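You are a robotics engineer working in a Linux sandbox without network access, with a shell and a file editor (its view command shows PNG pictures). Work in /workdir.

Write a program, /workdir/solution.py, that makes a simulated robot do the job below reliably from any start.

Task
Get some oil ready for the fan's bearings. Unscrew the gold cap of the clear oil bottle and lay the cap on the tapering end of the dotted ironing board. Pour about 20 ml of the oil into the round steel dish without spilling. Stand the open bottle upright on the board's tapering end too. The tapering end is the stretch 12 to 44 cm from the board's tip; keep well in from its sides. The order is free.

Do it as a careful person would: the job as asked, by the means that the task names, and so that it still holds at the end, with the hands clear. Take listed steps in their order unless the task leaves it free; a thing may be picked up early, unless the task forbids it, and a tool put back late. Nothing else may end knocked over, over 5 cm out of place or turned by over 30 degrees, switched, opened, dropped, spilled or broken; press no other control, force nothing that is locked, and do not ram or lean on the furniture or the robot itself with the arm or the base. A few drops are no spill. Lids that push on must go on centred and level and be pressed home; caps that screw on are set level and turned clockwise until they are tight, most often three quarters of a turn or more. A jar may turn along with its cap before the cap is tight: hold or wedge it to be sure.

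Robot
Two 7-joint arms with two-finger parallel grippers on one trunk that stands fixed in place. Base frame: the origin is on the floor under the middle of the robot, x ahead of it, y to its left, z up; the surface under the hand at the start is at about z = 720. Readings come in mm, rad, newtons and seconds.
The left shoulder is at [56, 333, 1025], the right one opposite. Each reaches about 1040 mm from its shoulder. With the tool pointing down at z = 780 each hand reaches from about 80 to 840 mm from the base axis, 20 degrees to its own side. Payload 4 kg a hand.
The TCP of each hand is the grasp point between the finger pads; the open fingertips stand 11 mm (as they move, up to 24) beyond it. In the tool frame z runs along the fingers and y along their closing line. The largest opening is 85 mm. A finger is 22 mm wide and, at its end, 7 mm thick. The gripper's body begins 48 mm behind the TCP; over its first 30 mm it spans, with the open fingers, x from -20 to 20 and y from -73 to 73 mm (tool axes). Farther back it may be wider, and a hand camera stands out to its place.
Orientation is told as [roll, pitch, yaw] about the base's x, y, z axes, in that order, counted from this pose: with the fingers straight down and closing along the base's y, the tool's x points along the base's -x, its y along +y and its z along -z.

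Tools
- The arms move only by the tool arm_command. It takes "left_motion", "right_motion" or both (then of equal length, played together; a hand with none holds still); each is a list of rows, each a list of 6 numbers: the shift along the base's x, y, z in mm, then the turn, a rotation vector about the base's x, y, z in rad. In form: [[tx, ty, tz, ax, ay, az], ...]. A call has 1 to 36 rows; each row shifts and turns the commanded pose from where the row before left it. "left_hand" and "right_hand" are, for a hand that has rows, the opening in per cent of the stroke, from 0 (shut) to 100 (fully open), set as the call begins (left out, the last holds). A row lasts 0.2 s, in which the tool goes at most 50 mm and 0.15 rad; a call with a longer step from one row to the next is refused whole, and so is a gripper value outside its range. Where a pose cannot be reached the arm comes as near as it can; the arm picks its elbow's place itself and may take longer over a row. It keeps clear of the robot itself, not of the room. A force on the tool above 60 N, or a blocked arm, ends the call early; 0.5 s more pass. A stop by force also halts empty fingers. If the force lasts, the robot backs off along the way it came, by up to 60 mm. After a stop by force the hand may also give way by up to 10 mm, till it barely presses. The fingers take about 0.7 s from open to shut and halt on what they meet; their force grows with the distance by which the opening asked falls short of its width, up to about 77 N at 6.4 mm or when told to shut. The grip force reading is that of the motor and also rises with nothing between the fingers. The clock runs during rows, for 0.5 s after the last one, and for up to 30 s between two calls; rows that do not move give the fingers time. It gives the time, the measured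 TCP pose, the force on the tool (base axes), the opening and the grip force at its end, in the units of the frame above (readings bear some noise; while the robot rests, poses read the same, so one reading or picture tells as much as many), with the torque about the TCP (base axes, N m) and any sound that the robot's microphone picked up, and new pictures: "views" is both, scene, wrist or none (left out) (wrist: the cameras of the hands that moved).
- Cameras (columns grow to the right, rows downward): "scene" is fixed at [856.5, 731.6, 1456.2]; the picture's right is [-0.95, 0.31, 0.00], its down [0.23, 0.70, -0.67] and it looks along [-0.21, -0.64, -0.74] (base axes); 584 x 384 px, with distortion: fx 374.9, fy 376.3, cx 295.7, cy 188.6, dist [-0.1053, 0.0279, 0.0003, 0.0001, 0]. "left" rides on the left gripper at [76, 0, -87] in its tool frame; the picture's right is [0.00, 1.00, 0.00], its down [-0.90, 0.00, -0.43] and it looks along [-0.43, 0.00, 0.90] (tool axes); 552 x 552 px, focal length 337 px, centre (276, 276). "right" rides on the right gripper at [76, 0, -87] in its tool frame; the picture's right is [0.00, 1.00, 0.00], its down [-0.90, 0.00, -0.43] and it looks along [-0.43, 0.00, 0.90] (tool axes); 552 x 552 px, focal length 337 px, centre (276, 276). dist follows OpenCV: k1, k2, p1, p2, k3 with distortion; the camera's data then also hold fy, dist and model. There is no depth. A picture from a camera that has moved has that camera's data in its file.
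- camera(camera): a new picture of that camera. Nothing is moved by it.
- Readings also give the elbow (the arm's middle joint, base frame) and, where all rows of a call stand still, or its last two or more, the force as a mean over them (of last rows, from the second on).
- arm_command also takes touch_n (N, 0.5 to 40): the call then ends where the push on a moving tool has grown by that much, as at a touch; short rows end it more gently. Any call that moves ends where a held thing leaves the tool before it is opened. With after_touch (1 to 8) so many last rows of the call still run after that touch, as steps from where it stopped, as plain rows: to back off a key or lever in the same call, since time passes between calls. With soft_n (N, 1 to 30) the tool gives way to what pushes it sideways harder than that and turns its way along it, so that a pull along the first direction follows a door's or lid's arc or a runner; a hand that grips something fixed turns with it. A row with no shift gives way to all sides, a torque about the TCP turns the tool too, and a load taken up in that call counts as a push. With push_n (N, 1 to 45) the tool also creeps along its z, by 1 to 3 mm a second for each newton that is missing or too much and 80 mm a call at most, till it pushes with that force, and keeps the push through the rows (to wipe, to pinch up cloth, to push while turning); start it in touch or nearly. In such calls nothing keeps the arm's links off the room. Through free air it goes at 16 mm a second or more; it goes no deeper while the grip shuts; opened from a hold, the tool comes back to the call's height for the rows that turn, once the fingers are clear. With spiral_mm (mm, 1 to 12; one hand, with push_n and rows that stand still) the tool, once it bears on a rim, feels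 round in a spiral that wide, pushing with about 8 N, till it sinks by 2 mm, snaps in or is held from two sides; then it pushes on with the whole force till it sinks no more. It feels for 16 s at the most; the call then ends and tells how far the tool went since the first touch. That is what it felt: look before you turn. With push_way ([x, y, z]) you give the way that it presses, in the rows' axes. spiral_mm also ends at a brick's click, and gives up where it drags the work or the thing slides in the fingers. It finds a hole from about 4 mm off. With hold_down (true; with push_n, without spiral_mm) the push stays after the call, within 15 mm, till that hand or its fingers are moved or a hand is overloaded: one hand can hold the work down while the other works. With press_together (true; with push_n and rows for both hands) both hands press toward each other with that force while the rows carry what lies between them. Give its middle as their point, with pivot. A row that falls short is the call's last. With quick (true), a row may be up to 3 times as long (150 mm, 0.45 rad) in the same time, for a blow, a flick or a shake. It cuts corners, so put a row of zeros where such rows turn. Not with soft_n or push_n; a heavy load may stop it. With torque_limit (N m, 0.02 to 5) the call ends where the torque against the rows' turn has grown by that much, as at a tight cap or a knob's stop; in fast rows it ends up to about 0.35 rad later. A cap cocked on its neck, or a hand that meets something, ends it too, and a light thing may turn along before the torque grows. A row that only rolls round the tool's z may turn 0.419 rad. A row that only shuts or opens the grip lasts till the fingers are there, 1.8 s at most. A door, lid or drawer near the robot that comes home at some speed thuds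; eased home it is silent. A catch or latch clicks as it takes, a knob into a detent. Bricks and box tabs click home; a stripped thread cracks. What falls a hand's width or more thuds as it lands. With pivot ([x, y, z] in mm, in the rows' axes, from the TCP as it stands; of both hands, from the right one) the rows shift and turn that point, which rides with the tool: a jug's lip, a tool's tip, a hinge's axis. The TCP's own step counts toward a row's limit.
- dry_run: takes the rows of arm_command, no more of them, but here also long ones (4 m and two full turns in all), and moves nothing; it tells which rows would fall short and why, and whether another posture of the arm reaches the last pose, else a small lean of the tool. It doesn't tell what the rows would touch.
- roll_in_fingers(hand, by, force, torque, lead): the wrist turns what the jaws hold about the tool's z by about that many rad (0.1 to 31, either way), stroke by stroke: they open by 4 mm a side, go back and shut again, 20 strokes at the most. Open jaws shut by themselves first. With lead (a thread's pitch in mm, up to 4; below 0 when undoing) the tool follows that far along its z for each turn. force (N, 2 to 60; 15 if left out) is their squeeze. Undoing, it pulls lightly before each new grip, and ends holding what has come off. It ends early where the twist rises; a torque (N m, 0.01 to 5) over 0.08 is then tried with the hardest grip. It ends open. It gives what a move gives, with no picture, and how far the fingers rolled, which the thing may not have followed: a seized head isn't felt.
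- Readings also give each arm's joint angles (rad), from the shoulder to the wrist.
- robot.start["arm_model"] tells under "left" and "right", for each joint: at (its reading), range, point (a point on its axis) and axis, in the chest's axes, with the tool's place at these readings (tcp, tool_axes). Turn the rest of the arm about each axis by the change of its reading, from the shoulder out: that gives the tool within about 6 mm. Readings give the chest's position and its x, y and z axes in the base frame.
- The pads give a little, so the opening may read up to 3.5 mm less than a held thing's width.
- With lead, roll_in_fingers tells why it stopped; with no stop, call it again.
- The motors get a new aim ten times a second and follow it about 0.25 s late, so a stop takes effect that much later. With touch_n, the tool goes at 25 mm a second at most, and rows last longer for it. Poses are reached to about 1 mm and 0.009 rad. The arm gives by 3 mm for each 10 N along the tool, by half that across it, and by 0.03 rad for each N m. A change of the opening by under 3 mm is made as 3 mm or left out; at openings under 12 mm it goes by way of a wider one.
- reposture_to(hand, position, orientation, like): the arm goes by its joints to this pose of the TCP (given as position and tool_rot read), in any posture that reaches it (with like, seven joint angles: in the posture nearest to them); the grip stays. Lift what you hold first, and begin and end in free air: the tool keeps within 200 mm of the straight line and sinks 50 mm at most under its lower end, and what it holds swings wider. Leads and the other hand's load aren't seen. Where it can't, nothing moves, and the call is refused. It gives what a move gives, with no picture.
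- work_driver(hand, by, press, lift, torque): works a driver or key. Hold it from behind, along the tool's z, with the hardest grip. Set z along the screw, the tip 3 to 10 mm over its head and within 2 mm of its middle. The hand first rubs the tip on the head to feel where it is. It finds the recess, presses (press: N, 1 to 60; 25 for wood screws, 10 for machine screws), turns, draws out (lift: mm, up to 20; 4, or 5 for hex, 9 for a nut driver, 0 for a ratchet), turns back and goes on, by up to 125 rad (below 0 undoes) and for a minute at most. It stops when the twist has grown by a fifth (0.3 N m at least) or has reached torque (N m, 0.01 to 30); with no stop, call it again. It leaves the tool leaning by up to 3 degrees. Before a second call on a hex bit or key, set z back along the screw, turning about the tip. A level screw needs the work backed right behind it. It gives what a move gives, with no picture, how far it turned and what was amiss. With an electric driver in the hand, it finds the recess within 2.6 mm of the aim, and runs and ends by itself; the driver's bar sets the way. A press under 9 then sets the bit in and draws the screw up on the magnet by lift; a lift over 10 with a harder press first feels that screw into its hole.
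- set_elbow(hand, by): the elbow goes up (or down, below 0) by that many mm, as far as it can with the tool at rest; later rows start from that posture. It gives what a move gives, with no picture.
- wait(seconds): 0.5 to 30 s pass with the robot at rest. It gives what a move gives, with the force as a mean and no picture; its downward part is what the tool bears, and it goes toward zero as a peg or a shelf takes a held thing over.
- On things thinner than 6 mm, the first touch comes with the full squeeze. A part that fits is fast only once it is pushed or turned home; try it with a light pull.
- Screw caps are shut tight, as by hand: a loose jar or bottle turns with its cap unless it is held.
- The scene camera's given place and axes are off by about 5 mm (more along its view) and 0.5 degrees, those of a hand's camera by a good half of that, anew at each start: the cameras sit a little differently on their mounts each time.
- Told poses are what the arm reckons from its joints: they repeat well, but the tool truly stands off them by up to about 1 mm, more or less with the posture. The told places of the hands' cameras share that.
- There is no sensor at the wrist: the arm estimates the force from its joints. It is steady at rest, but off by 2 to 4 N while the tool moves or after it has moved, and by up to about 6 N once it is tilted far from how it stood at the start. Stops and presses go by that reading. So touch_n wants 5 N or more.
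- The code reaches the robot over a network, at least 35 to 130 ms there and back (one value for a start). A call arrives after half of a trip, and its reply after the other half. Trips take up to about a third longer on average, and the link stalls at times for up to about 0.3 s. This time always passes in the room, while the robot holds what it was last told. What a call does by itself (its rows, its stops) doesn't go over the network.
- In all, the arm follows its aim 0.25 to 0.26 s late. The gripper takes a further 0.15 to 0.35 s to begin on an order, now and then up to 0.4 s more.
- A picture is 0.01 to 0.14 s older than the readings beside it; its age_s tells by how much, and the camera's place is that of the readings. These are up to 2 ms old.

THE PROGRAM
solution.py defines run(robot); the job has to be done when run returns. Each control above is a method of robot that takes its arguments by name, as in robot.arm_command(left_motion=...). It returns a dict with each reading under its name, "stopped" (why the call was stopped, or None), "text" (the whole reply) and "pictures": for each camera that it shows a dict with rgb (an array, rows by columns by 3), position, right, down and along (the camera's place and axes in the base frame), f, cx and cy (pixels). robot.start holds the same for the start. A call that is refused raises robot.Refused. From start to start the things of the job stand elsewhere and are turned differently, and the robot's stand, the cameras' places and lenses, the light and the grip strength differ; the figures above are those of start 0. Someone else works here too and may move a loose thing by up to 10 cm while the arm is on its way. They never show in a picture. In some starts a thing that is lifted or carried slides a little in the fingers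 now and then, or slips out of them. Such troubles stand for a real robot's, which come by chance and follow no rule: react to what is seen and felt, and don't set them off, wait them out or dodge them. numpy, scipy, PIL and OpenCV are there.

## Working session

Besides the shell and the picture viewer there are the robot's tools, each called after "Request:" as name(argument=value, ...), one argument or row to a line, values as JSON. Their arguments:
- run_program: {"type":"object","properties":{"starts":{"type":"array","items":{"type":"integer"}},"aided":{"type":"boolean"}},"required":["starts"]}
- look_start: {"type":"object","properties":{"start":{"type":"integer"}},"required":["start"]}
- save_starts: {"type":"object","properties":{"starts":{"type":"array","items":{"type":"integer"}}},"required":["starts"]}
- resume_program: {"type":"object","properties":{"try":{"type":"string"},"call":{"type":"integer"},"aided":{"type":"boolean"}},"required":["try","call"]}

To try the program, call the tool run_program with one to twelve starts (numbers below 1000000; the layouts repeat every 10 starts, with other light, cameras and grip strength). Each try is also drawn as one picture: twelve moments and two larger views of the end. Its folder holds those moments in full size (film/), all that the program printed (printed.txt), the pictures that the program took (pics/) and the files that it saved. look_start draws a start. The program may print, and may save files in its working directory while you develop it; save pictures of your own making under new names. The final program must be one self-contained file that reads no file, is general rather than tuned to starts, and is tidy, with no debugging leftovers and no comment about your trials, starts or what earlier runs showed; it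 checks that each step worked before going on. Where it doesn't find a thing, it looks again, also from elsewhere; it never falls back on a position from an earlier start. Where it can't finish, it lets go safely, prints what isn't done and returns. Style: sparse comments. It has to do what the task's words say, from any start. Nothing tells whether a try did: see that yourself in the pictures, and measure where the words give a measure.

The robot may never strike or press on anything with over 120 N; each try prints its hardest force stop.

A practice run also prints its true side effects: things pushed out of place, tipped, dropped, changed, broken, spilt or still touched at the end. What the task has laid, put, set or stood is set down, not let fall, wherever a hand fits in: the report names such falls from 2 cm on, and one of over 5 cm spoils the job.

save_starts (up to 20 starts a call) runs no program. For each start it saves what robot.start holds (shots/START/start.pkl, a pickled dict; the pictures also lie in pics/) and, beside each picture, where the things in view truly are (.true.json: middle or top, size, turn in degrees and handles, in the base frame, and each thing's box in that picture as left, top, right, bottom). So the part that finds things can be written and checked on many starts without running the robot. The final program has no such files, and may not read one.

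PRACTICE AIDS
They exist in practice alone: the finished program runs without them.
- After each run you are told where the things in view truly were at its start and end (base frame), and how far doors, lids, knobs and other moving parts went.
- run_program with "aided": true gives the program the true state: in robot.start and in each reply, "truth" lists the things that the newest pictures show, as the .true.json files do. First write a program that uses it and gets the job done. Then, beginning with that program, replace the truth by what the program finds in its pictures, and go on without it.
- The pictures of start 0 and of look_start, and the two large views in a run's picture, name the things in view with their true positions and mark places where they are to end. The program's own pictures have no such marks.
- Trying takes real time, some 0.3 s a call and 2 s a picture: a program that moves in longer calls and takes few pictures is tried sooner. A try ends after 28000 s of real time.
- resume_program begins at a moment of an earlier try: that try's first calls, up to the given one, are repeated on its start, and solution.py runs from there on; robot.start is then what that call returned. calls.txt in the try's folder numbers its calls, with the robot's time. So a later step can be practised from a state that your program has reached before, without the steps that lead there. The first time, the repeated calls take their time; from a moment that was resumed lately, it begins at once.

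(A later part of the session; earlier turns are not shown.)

```bash
cd /workdir; ls; ls dev runs; cat dev/kin.py dev/mot.py dev/cam.py dev/mont.py dev/last.sh
```

```text
dev
pics
runs
shots
solution.py
start0
dev:
b.png
cam.py
e1.py
e2.py
e3.py
e4.py
e5.py
e6.py
e7.py
e8.py
kin.py
last.sh
m.png
model.py
mont.py
mot.py
sc0.png
sc1.png
sc2.png
t1.py
t2.py

runs:
002_start1
003_start0
004_start8
005_start0
006_start0
007_start0
008_start0
009_start0
010_start1
010_start2
010_start3
010_start4
010_start5
010_start8
import numpy as np
import cv2
from scipy import ndimage
from scipy.optimize import least_squares
from scipy.spatial.transform import Rotation as Rot

UP = np.array([0.0, 0.0, 1.0])
TOOL_DOWN = np.diag([-1.0, 1.0, -1.0])
CAMERA_IN_TOOL = np.array([76.0, 0.0, -87.0])
rad = np.radians


def unit(v):
    v = np.asarray(v, float)
    return v / np.linalg.norm(v)


def turn(axis, angle):
    return cv2.Rodrigues(np.asarray(axis, float) * float(angle))[0]


def rotvec(R):
    return Rot.from_matrix(R).as_rotvec()


def heading(az):
    return np.array([np.cos(az), np.sin(az), 0.0])


def aim(az, dip, roll=0.0):
    """Tool axes for fingers that point toward az, dip below level, camera on top."""
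    z = heading(az) * np.cos(dip) - UP * np.sin(dip)
    x = heading(az) * np.sin(dip) + UP * np.cos(dip)
    return turn(z, roll) @ np.column_stack([x, np.cross(z, x), z])


class Kinematics:
    def __init__(self, start, hand):
        m = start["arm_model"][hand]
        C = np.array(start["chest axes"], float).T
        o = np.array(start["chest position"], float)
        self.at = np.array(m["at"])
        self.lo, self.hi = np.array(m["range"]).T
        self.points = np.array(m["point"]) @ C.T + o
        self.axes = np.array([unit(C @ a) for a in m["axis"]])
        self.tcp = C @ m["tcp"] + o
        self.R = Rot.from_matrix(C @ np.array(m["tool_axes"]).T).as_matrix()
        self.shoulder = self.points[1]

    def forward(self, q):
        R, t = np.eye(3), np.zeros(3)
        points, axes = np.empty((7, 3)), np.empty((7, 3))
        for i in range(7):
            points[i], axes[i] = R @ self.points[i] + t, R @ self.axes[i]
            R = R @ turn(self.axes[i], q[i] - self.at[i])
            t = points[i] - R @ self.points[i]
        return R @ self.tcp + t, R @ self.R, points, axes

    def swivel(self, points):
        """Angle of the elbow round the shoulder-wrist line: 0 on top, above 0 toward the left."""
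        line = unit(points[5] - points[1])
        left = unit(np.cross(UP, line))
        e = points[3] - points[1]
        return np.arctan2(e @ left, e @ np.cross(line, left))

    def solve(self, p, R, seed, swivel):
        def residual(q):
            tp, tR, points, _ = self.forward(q)
            off = (self.swivel(points) - swivel + np.pi) % (2 * np.pi) - np.pi
            return np.r_[tp - p, 300 * cv2.Rodrigues(tR @ R.T)[0].ravel(), 5 * off]
        lo, hi = self.lo + 0.05, self.hi - 0.05
        fit = least_squares(residual, np.clip(seed, lo + 1e-3, hi - 1e-3), bounds=(lo, hi), max_nfev=60)
        return fit.x, np.linalg.norm(fit.fun[:6])


class Body:
    def __init__(self, robot):
        self.robot = robot
        self.last = robot.start
        self.kin = {h: Kinematics(MODEL_START if "arm_model" not in robot.start else robot.start, h) for h in ("left", "right")}

    def call(self, name, **args):
        reply = getattr(self.robot, name)(**args)
        self.last = {**self.last, **reply}
        return reply

    def pose(self, hand):
        R = Rot.from_euler("xyz", self.last[hand + "_tool_rot"]).as_matrix() @ TOOL_DOWN
        return np.array(self.last[hand + "_position"], float), R

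    def joints(self, hand):
        return np.array(self.last[hand + "_joint angles"], float)

    def picture(self, camera):
        return self.robot.camera(camera=camera)["pictures"][camera]

    def rows(self, hand, p, R, n):
        p0, R0 = self.pose(hand)
        return np.r_[p - p0, rotvec(R @ R0.T)]

    def move(self, hand, p=None, R=None, step=30.0, spin=0.1, grip=None, **extra):
        p0, R0 = self.pose(hand)
        d = np.r_[(p0 if p is None else p) - p0, rotvec((R0 if R is None else R) @ R0.T)]
        n = int(np.ceil(max(np.linalg.norm(d[:3]) / step, np.linalg.norm(d[3:]) / spin, 1)))
        w = np.minimum(1.0, np.minimum(np.arange(1, n + 3), np.arange(n + 2, 0, -1)) / 2.0) if n > 1 else np.ones(1)
        rows = np.outer(w / w.sum(), d).tolist()
        if grip is not None:
            extra[hand + "_hand"] = grip
        for i in range(0, len(rows), 36):
            reply = self.call("arm_command", **{hand + "_motion": rows[i:i + 36]}, **extra)
            if reply["stopped"]:
                break
        return reply

    def grip(self, hand, percent):
        return self.call("arm_command", **{hand + "_motion": [[0] * 6], hand + "_hand": percent})

    def reposture(self, hand, p, R, seed, swivel):
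        q, err = self.kin[hand].solve(p, R, seed, swivel)
        rpy = Rot.from_matrix(R @ TOOL_DOWN).as_euler("xyz")
        print("want", q.round(2), round(err, 1))
        return self.call("reposture_to", hand=hand, position=list(map(float, p)), orientation=rpy.tolist(), like=q.tolist())

    def show(self, tag, hand):
        L = self.last
        k = self.kin[hand]
        print(tag, L["time_s"], L[hand + "_position"], L[hand + "_joint angles"], "elbow", L[hand + "_elbow"],
              "sw %.2f" % k.swivel(k.forward(self.joints(hand))[2]), "w", L[hand + "_width"], "g", L[hand + "_grasp_force"], "F", L[hand + "_ft_force"], L["stopped"])

    def go_joints(self, hand, q):
        p, R, _, _ = self.kin[hand].forward(q)
        rpy = Rot.from_matrix(R @ TOOL_DOWN).as_euler("xyz")
        return self.call("reposture_to", hand=hand, position=p.tolist(), orientation=rpy.tolist(), like=list(map(float, q)))
from kin import *
import json
def load(f):
    c=json.load(open(f.replace('.png','.json')))
    c={k:(np.array(v) if isinstance(v,list) else v) for k,v in c.items()}
    c['rgb']=cv2.imread(f)[...,::-1].copy()
    return c
def ray(c,u,v):
    return c['along']+c['right']*(u-c['cx'])/c['f']+c['down']*(v-c['cy'])/c['f']
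def ortho(c,o,ex,ey,xr,yr,s):
    X,Y=np.meshgrid(np.arange(xr[0],xr[1],1/s),np.arange(yr[1],yr[0],-1/s))
    P=o+X[...,None]*ex+Y[...,None]*ey-c['position']
    z=P@c['along']
    u=c['cx']+c['f']*(P@c['right'])/z-0.5; v=c['cy']+c['f']*(P@c['down'])/z-0.5
    im=cv2.remap(c['rgb'],u.astype('f4'),v.astype('f4'),cv2.INTER_CUBIC)[...,::-1].copy()
    return im
def grid(im,xr,yr,s,d=20):
    for x in range(int(np.ceil(xr[0]/d)*d),xr[1],d):
        cv2.line(im,(int((x-xr[0])*s),0),(int((x-xr[0])*s),12),(0,0,255),1); cv2.putText(im,str(x),(int((x-xr[0])*s)-8,24),0,0.4,(0,0,255),1)
        for y in range(int(np.ceil(yr[0]/d)*d),yr[1],d): cv2.circle(im,(int((x-xr[0])*s),int((yr[1]-y)*s)),1,(0,0,255),-1)
    for y in range(int(np.ceil(yr[0]/d)*d),yr[1],d):
        cv2.putText(im,str(y),(2,int((yr[1]-y)*s)+4),0,0.4,(0,0,255),1)
    return im
import sys,cv2,numpy as np
out=sys.argv[1]; cols=int(sys.argv[2]); sc=float(sys.argv[3]); fs=sys.argv[4:]
ims=[]
for f in fs:
    im=cv2.imread(f); h,w=im.shape[:2]
    im=cv2.resize(im,None,fx=sc,fy=sc,interpolation=cv2.INTER_AREA if sc<1 else cv2.INTER_CUBIC)
    cv2.putText(im,'/'.join(f.split('/')[-3:])[-30:].replace('/pics','').replace('.png',''),(3,14),0,0.45,(0,255,255),1)
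    ims.append(im)
H=max(i.shape[0] for i in ims);W=max(i.shape[1] for i in ims)
ims=[np.pad(i,((0,H-i.shape[0]),(0,W-i.shape[1]),(0,0))) for i in ims]
while len(ims)%cols: ims.append(np.zeros_like(ims[0]))
cv2.imwrite(out,np.vstack([np.hstack(ims[i:i+cols]) for i in range(0,len(ims),cols)]))
#!/bin/bash
ls -d /workdir/runs/*_start${1:-*} | tail -1
```

```bash
cd /workdir/dev; for f in e3 e4 e5 e6 e7 e8; do echo "## $f"; cat $f.py; done
```

```text
## e3


def run(robot):
    b = Body(robot)
    T = {t["name"]: t for t in robot.start["truth"]}
    bottle = np.array(T["oil bottle"]["centre"]); bottle[2] = 720
    b.move("right", np.array([540.0, -380, 1060]))
    b.show("R", "right")
    q = b.joints("left"); q[1] = 0.2
    b.go_joints("left", q); b.show("raised", "left")
    b.go_joints("left", [0.7, 0.2, 0.5, 1.4, -0.3, 0.9, 0.3]); b.show("swung", "left")
    b.reposture("left", np.array([760.0, 150, 1050]), aim(-0.1, rad(60)), b.joints("left"), -0.9)
    b.show("survey", "left")
    b.picture("left")
    az = np.arctan2(bottle[1] - 333, bottle[0] - 56)
    R = aim(az, rad(12))
    g = bottle + UP * 68
    b.reposture("left", g - 110 * R[:, 2] + UP * 60, R, [0.5, 1.2, 0.6, 1.2, 0, -0.6, -0.6], -0.8)
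    b.show("pre", "left")
    b.move("left", g - 60 * R[:, 2], R)
    b.show("pre2", "left")
    b.move("left", g, R, step=15)
    b.show("at", "left")
    r = b.grip("left", 38)
    b.move("left", g + UP * 60, R, step=15)
    b.show("lift", "left")
    H = np.array([670.0, -80, 868])
    b.move("left", H, aim(rad(-30), rad(12)))
    b.show("hold", "left")
    b.picture("left")
    b.reposture("right", np.array([600.0, -220, 790+50]), aim(rad(60), rad(5)), [0, 1.0, 0, 1.5, 1.5, -1, 0], -0.3)
    b.show("side", "right")
    b.picture("right")
    b.move("right", np.array([500.0, -200, 830]), aim(rad(55), rad(0)))
    b.show("side", "right")
    b.picture("right")
    b.picture("scene")
    cap = H + UP * (124 - 68)
    Rr = aim(rad(60), rad(90))
    b.move("right", np.array([540.0, -250, 960]), aim(rad(55), rad(40)))
    b.reposture("right", cap + [-20, -60, 60], Rr, [0.3, 1.0, 0, 0.8, 0, 1.5, 0], -0.3)
    b.show("above", "right")
    b.grip("right", 50)
    b.picture("right"); b.picture("left")
    b.move("right", cap + UP * 45, Rr)
    print(robot.dry_run(right_motion=[[0, 0, -45, 0, 0, 0]] + [[0, 0, 0, 0, 0, 0.4]] * 8)["text"][:800])
    print(robot.dry_run(right_motion=[[0, 0, -45, 0, 0, 0]] + [[0, 0, 0, 0, 0, -0.4]] * 8)["text"][:800])
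    b.move("right", cap + UP * 10, Rr, step=10)
    b.show("on", "right")
    b.picture("right"); b.picture("left"); b.picture("scene")
## e4


def brief(r):
    return " | ".join(l for l in r["text"].split("\n") if not l.startswith(("chest", "left_joint", "left_elbow", "right_elbow")))


def run(robot):
    b = Body(robot)
    print([k for k in robot.start])
    b.call("wait", seconds=0.5)
    for i in range(3):
        r = b.call("roll_in_fingers", hand="right", by=-6.3, force=30, lead=-3, torque=1.0)
        print(brief(r)); print({k: v for k, v in r.items() if k not in ("text", "pictures", "truth") and not k.startswith(("left_", "right_", "chest"))})
        r = robot.camera(camera="right")
        print([t for t in r["truth"] if "bottle" in t["name"]])
        if b.last["right_grasp_force"] > 5:
            break
    p, R = b.pose("right")
    b.move("right", p + UP * 30, step=8)
    b.show("up", "right")
    r = robot.camera(camera="right"); b.picture("left")
    print([t for t in r["truth"] if "bottle" in t["name"]])
## e5


def tr(r):
    return [(t["name"], t["centre"], t["tilt"]) for t in r["truth"] if "bottle" in t["name"]]


def run(robot):
    b = Body(robot)
    b.call("wait", seconds=0.5)
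    p, R = b.pose("right")
    r = b.move("right", p - UP * 12, step=2, touch_n=5)
    b.show("down", "right")
    b.grip("right", 48)
    print(tr(robot.camera(camera="right")))
    p, R = b.pose("right")
    b.move("right", p + UP * 50, step=15)
    pl, _ = b.pose("left")
    b.move("left", pl, aim(rad(-45), rad(12)), spin=0.05)
    r = robot.camera(camera="left"); print(tr(r))
    cap = np.array(tr(r)[1][1])
    az = rad(70)
    Rr = aim(az, rad(50))
    g = cap + UP * 14 - heading(az) * 5
    b.move("right", g - 45 * Rr[:, 2], aim(az, rad(90)))
    b.move("right", g - 45 * Rr[:, 2], Rr)
    b.show("pre", "right")
    b.picture("right")
    r = b.move("right", g, Rr, step=10)
    b.show("at", "right")
    b.grip("right", 24)
    b.show("grip", "right")
    b.picture("right"); b.picture("left")
    b.move("right", g + UP * 35, step=8)
    b.picture("right"); b.picture("left")
    b.move("right", g + UP * 35 + [-30, -100, 0])
    b.move("left", np.array([830.0, 330, 900]), aim(rad(10), rad(12)))
    b.show("away", "left")
    az = rad(35)
    Rr = aim(az, rad(50))
    t = np.array([815.0, 170, 720 + 26]) - heading(az) * 5
    b.move("right", t + UP * 60, Rr)
    b.show("over", "right")
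    b.picture("right")
    b.move("right", t + UP * 10, Rr)
    b.move("right", t - UP * 8, step=2, touch_n=5)
    b.show("touch", "right")
    b.grip("right", 48)
    b.move("right", t + UP * 60 - heading(az) * 30, Rr, step=15)
    print(tr(robot.camera(camera="right")))
    b.move("right", np.array([640.0, -160, 900]), aim(rad(50), rad(10)))
    b.show("back", "right")
    b.move("left", np.array([720.0, 0, 960]), aim(rad(-10), rad(12)))
    b.show("left", "left")
    b.picture("right"); b.picture("left")
## e6


def tr(r):
    return [(t["name"], t["centre"], t["tilt"]) for t in r["truth"] if "bottle" in t["name"]]

DIP = rad(12)
AX = np.array([np.cos(DIP), 0, -np.sin(DIP)])

def pour_pose(dish, az, roll, h=82):
    R = aim(az, DIP, -roll)
    u = R @ AX
    mouth = np.r_[dish[:2], 0] - 12 * heading(az + np.pi / 2)
    p = mouth - 65.5 * u
    p[2] = max(720 + h + 9 - 65.5 * u[2], 720 + 40 + 68 * u[2] + 20 * np.hypot(u[0], u[1]), 720 + 88)
    return p, R

def tilt(b):
    return np.degrees(np.arccos((b.pose("left")[1] @ AX)[2]))

def sweep(b, dish, az, a, c, step):
    p0, R0 = b.pose("left")
    rows = []
    for roll in np.linspace(a, c, int(np.ceil(abs(c - a) / step)) + 1)[1:]:
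        p, R = pour_pose(dish, az, rad(roll))
        rows.append(np.r_[p - p0, rotvec(R @ R0.T)].tolist()); p0, R0 = p, R
    return b.call("arm_command", left_motion=rows)

def run(robot):
    b = Body(robot)
    b.call("wait", seconds=0.5)
    b.move("left", np.array([760.0, 10, 1070]), aim(rad(-45), rad(12)))
    b.move("right", np.array([690.0, -80, 990]), aim(rad(45), rad(-10)))
    b.show("L", "left"); b.show("R", "right")
    print(b.pose("left"))
    b.picture("right"); b.picture("left")
    b.move("right", np.array([690.0, -80, 1070]), aim(rad(45), rad(-10)))
    b.picture("right")
    b.move("right", np.array([640.0, -200, 950]), aim(rad(45), rad(30)))
    dish = np.array([908.0, 239, 720]); az = rad(10)
    b.move("left", *pour_pose(dish, az, 0))
    b.show("L", "left")
    b.picture("left")
    sweep(b, dish, az, 0, 80, 4); b.show("80", "left"); print(tilt(b))
    b.picture("left")
    a = 80
    for c in [84, 86, 88, 90, 92, 94]:
        r = sweep(b, dish, az, a, c, 0.5); a = c
        print(c, tilt(b), r["time_s"], [l for l in r["text"].split("\n") if not l.startswith(("left", "right", "chest", "time"))])
        b.picture("left")
        b.call("wait", seconds=3)
    b.picture("left"); b.picture("scene")
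    sweep(b, dish, az, a, 0, 4); b.show("0", "left")
    r = robot.camera(camera="left"); print([t for t in r["truth"] if "dish" in t["name"] or "bottle" in t["name"]])
## e7


def tr(r):
    return [(t["name"], t["centre"], t["tilt"]) for t in r["truth"] if "bottle" in t["name"]]

DIP = rad(12)
AX = np.array([np.cos(DIP), 0, -np.sin(DIP)])

def pour_pose(dish, az, roll, h=82):
    R = aim(az, DIP, -roll)
    u = R @ AX
    mouth = np.r_[dish[:2], 0] - 12 * heading(az + np.pi / 2)
    p = mouth - 65.5 * u
    p[2] = max(720 + h + 9 - 65.5 * u[2], 720 + 40 + 68 * u[2] + 20 * np.hypot(u[0], u[1]), 720 + 88)
    return p, R

def tilt(b):
    return np.degrees(np.arccos((b.pose("left")[1] @ AX)[2]))

def sweep(b, dish, az, a, c, step):
    p0, R0 = b.pose("left")
    rows = []
    for roll in np.linspace(a, c, int(np.ceil(abs(c - a) / step)) + 1)[1:]:
        p, R = pour_pose(dish, az, rad(roll))
        rows.append(np.r_[p - p0, rotvec(R @ R0.T)].tolist()); p0, R0 = p, R
    return b.call("arm_command", left_motion=rows)


def run(robot):
    b = Body(robot)
    b.call("wait", seconds=0.5)
    dish = np.array([908.0, 239, 720]); az = rad(10)
    M = np.array([850.0, 60, 900]); RM = aim(rad(-10), DIP)
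    b.move("left", M, RM)
    b.move("right", np.array([800.0, -20, 790+25]) + UP * 20, aim(rad(55), rad(10)))
    b.show("R", "right")
    for c, hold in [(None, 0), (94, 20), (95, 3), (95, 3), (95, 10), (96, 10), (97, 10), (98, 10), (99, 10), (100, 10), (102, 10)]:
        if c:
            b.move("left", *pour_pose(dish, az, 0))
            sweep(b, dish, az, 0, 84, 4)
            sweep(b, dish, az, 84, c, 1)
            t = tilt(b)
            b.picture("left")
            b.call("wait", seconds=hold)
            print("pour", c, hold, round(t, 2), round(tilt(b), 2))
            b.picture("left")
            sweep(b, dish, az, c, 0, 4)
            b.picture("left")
            b.move("left", M, RM)
        b.call("wait", seconds=1)
        b.picture("left"); b.picture("right")
        print("M", b.pose("left")[0].tolist(), b.last["left_tool_rot"])
## e8


def run(robot):
    b = Body(robot)
    state = {}
    def see(tag, r=None):
        r = r or robot.camera(camera="left")
        T = {t["name"]: t for t in r["truth"]}
        state.update(T)
        t = T.get("oil bottle")
        p, R = b.pose("left")
        print(tag, r.get("time_s"), t and (t["centre"], t["tilt"], ((np.array(t["centre"]) - p) @ R).round().tolist()), T.get("steel parts dish", {}).get("centre"), b.last["left_width"], b.last["stopped"], "q", b.joints("left")[[0, 1, 5]].round(2).tolist())
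    see("start", robot.start)
    b.move("right", np.array([540.0, -380, 1060]))
    q = b.joints("left"); q[1] = 0.15
    b.go_joints("left", q)
    b.go_joints("left", [0.9, 0.15, 0.8, 1.4, -0.3, 0.9, 0.3])
    b.reposture("left", np.array([664.0, 270, 1087]), aim(0, rad(62), rad(0)), b.joints("left"), -0.9)
    see("s1")
    b.move("left", np.array([664.0, 80, 1087]))
    see("s2")
    def goal():
        c = np.array(state["oil bottle"]["centre"]); c[2] = 720 + 68
        az = np.arctan2(c[1] - 333, c[0] - 56)
        R = aim(az, rad(12))
        return c - 5 * heading(az), R
    g, R = goal()
    b.reposture("left", g - 120 * R[:, 2] + UP * 70, R, [0.5, 1.2, 0.6, 1.2, 0, -0.6, -0.6], -0.9)
    see("pre")
    for back in [90, 55, 25, 0]:
        g, R = goal()
        b.move("left", g - back * R[:, 2], R, step=20)
        see("back%d" % back)
    b.grip("left", 36)
    see("grip")
    b.move("left", g + UP * 25, step=8); see("lift")
    b.move("left", g + UP * 60, step=15); see("lift")
    b.move("left", np.array([670.0, -80, 868]), aim(rad(-30), rad(12))); see("hold")
    b.move("left", np.array([850.0, 100, 868]), aim(rad(0), rad(12))); see("back")
    b.call("wait", seconds=10); see("waited")
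```

```bash
cd /workdir; ls runs/010_start1/pics; cat runs/010_start1/printed.txt | head -30; python dev/mont.py dev/m.png 4 0.7 $(ls runs/010_start1/pics/*left.png)
```

```text
000_left.json
000_left.png
000_right.json
000_right.png
000_scene.json
000_scene.png
006_left.json
006_left.png
009_left.json
009_left.png
012_left.json
012_left.png
014_left.json
014_left.png
016_left.json
016_left.png
019_left.json
019_left.png
021_left.json
021_left.png
023_left.json
023_left.png
026_left.json
026_left.png
028_left.json
028_left.png
031_left.json
031_left.png
033_left.json
033_left.png
036_left.json
036_left.png
start 0.0 ([1001.0, 38.0, 786.0], 0, [-532.0, -239.0, 264.0]) [918.0, 313.0, 733.0] 85.3 None q [-0.62, 0.46, 1.41]
want [ 0.89  0.68  1.45  1.41 -0.91  1.19  0.53] 0.0
s1 None ([1001.0, 38.0, 786.0], 0, [158.0, 232.0, 424.0]) [918.0, 313.0, 733.0] 85.3 None q [0.87, 0.64, 1.16]
s2 None ([1001.0, 38.0, 786.0], 0, [157.0, 41.0, 423.0]) [918.0, 313.0, 733.0] 85.3 None q [1.1, 0.8, 1.25]
want [ 0.77  1.33  0.94  1.43  0.1  -0.78 -0.98] 0.0
pre None ([1001.0, 38.0, 786.0], 0, [-70.0, 1.0, 140.0]) [918.0, 313.0, 733.0] 85.3 None q [0.76, 1.32, -0.78]
back90 None ([1001.0, 38.0, 786.0], 0, [-1.0, -0.0, 95.0]) [918.0, 313.0, 733.0] 85.3 None q [0.71, 1.49, -0.73]
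back55 None ([1001.0, 38.0, 786.0], 0, [1.0, -0.0, 61.0]) [918.0, 313.0, 733.0] 85.3 None q [0.66, 1.54, -0.61]
back25 None ([1001.0, 38.0, 786.0], 0, [-2.0, -0.0, 31.0]) [918.0, 313.0, 733.0] 85.3 None q [0.6, 1.59, -0.51]
back0 None ([1001.0, 38.0, 786.0], 0, [-1.0, -0.0, 5.0]) [918.0, 313.0, 733.0] 85.3 None q [0.53, 1.64, -0.39]
grip None ([1002.0, 36.0, 787.0], 1, [0.0, 1.0, 6.0]) [918.0, 313.0, 733.0] 38.0 None q [0.53, 1.64, -0.39]
lift None ([1002.0, 38.0, 812.0], 1, [1.0, 1.0, 5.0]) [918.0, 313.0, 733.0] 38.0 None q [0.54, 1.58, -0.4]
lift None ([1001.0, 37.0, 847.0], 1, [1.0, 0.0, 6.0]) [918.0, 313.0, 733.0] 38.0 None q [0.55, 1.51, -0.4]
hold None ([676.0, -83.0, 869.0], 1, [1.0, 0.0, 6.0]) [918.0, 313.0, 733.0] 38.0 None q [1.2, 1.25, -1.04]
back None ([855.0, 99.0, 868.0], 1, [2.0, 0.0, 5.0]) [918.0, 313.0, 733.0] 38.0 None q [0.96, 1.37, -0.52]
waited None ([855.0, 99.0, 868.0], 0, [2.0, 0.0, 5.0]) [918.0, 313.0, 733.0] 38.0 None q [0.96, 1.37, -0.52]
```

View /workdir/dev/m.png

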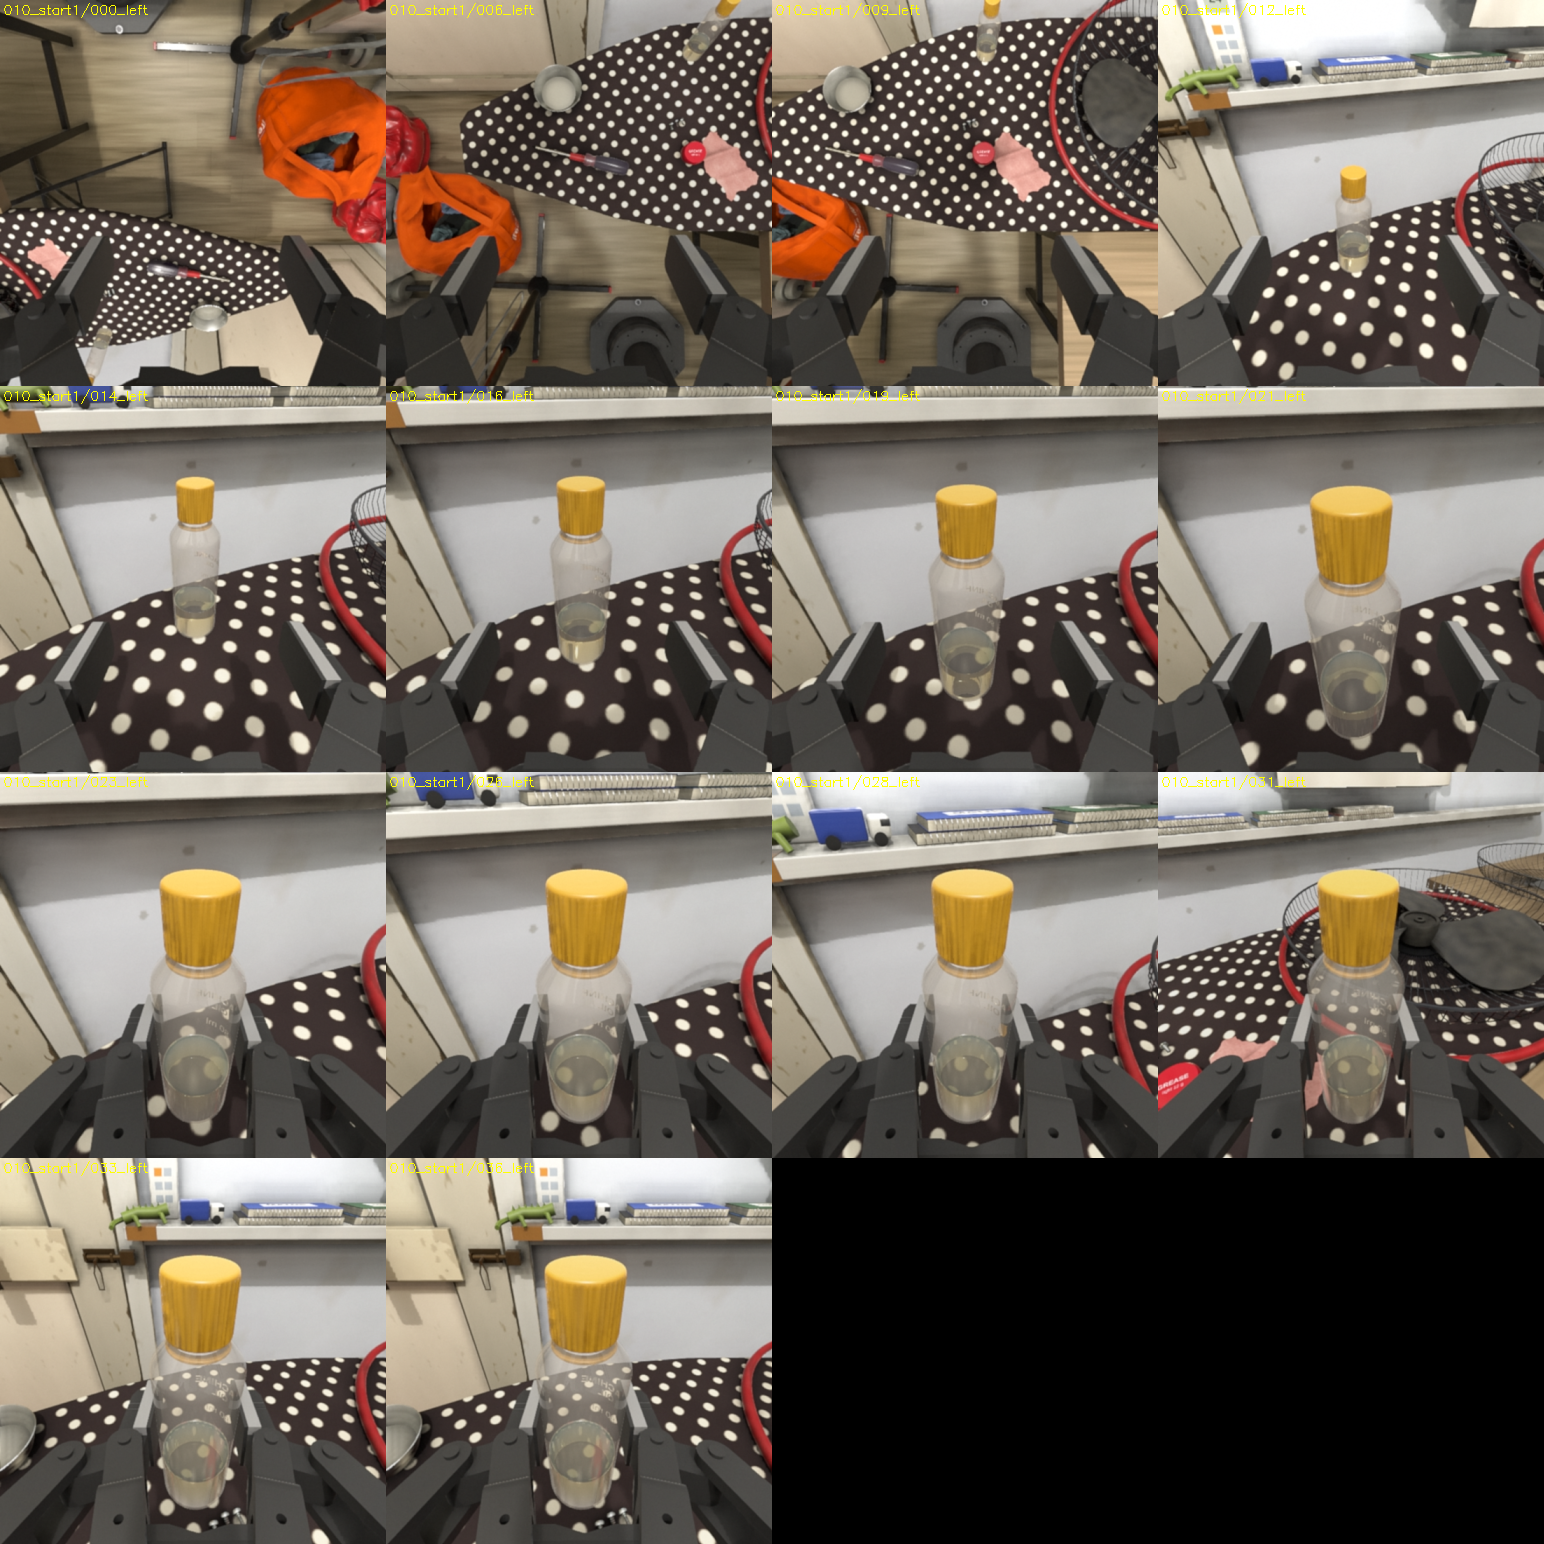

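```bash
cd /workdir; python - <<'E'
import cv2,numpy as np
rows=[]
for n in ('028','031','036'):
    r=[]
    for s in (1,2,4,5,8):
        im=cv2.imread(f'runs/010_start{s}/pics/{n}_left.png')[330:520,205:345]
        r.append(cv2.resize(im,None,fx=2.4,fy=2.4,interpolation=cv2.INTER_CUBIC))
    rows.append(np.hstack(r))
cv2.imwrite('dev/m.png',np.vstack(rows))
E
```

```text
[ WARN:0@0.117] global loadsave.cpp:275 findDecoder imread_('runs/010_start4/pics/031_left.png'): can't open/read file: check file path/integrity
Traceback (most recent call last):
  File "<stdin>", line 6, in <module>
TypeError: 'NoneType' object is not subscriptable
```

View /workdir/dev/m.png

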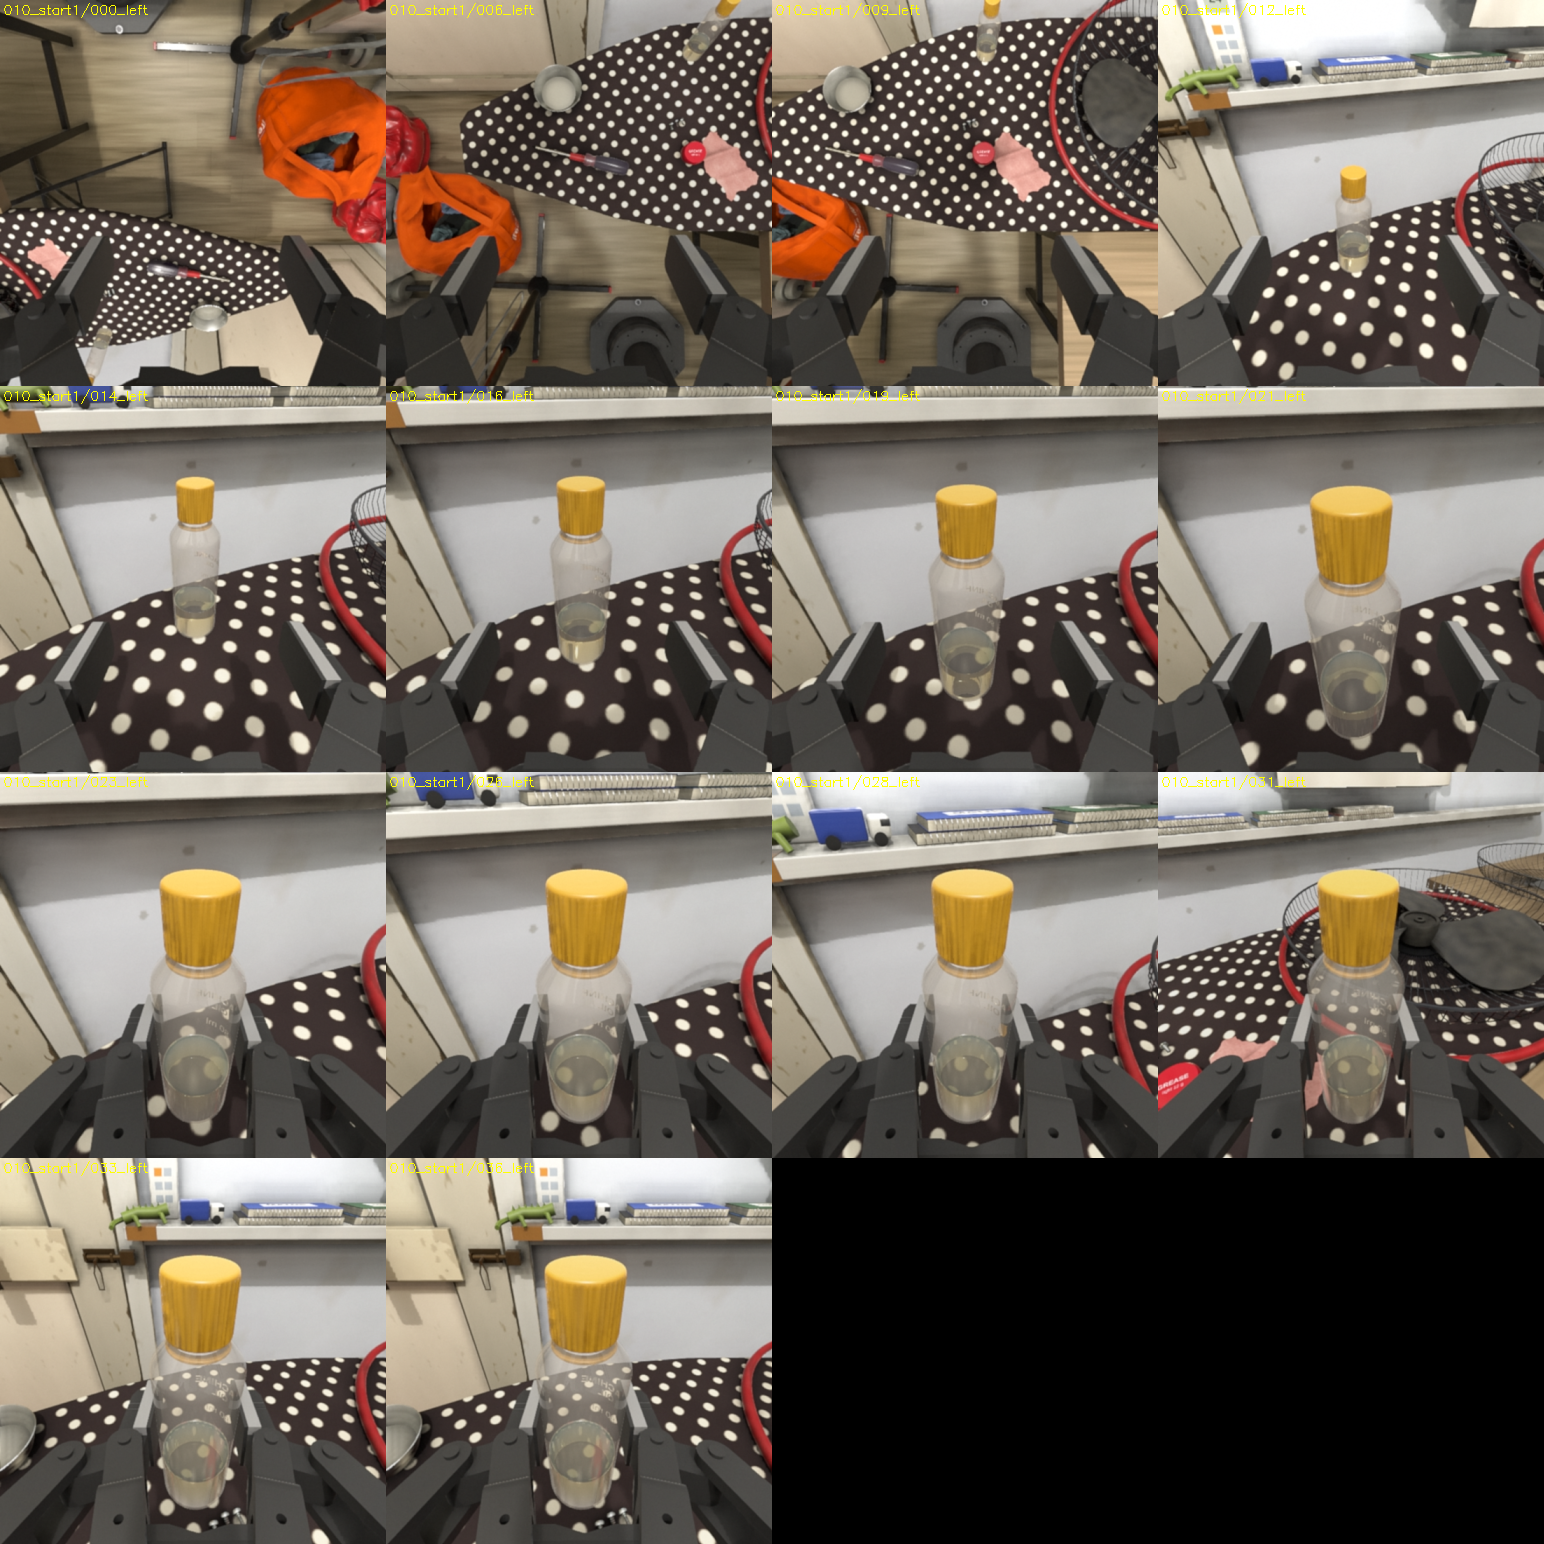

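```bash
cd /workdir; python - <<'E'
import cv2,numpy as np,glob
rows=[]
for n in (-4,-3,-1):
    r=[]
    for s in (1,2,4,5,8):
        im=cv2.imread(sorted(glob.glob(f'runs/010_start{s}/pics/*_left.png'))[n])[340:520,205:345]
        r.append(cv2.resize(im,None,fx=2.2,fy=2.2,interpolation=cv2.INTER_CUBIC))
    rows.append(np.hstack(r))
cv2.imwrite('dev/m2.png',np.vstack(rows))
E
```

```text
(no output)
```

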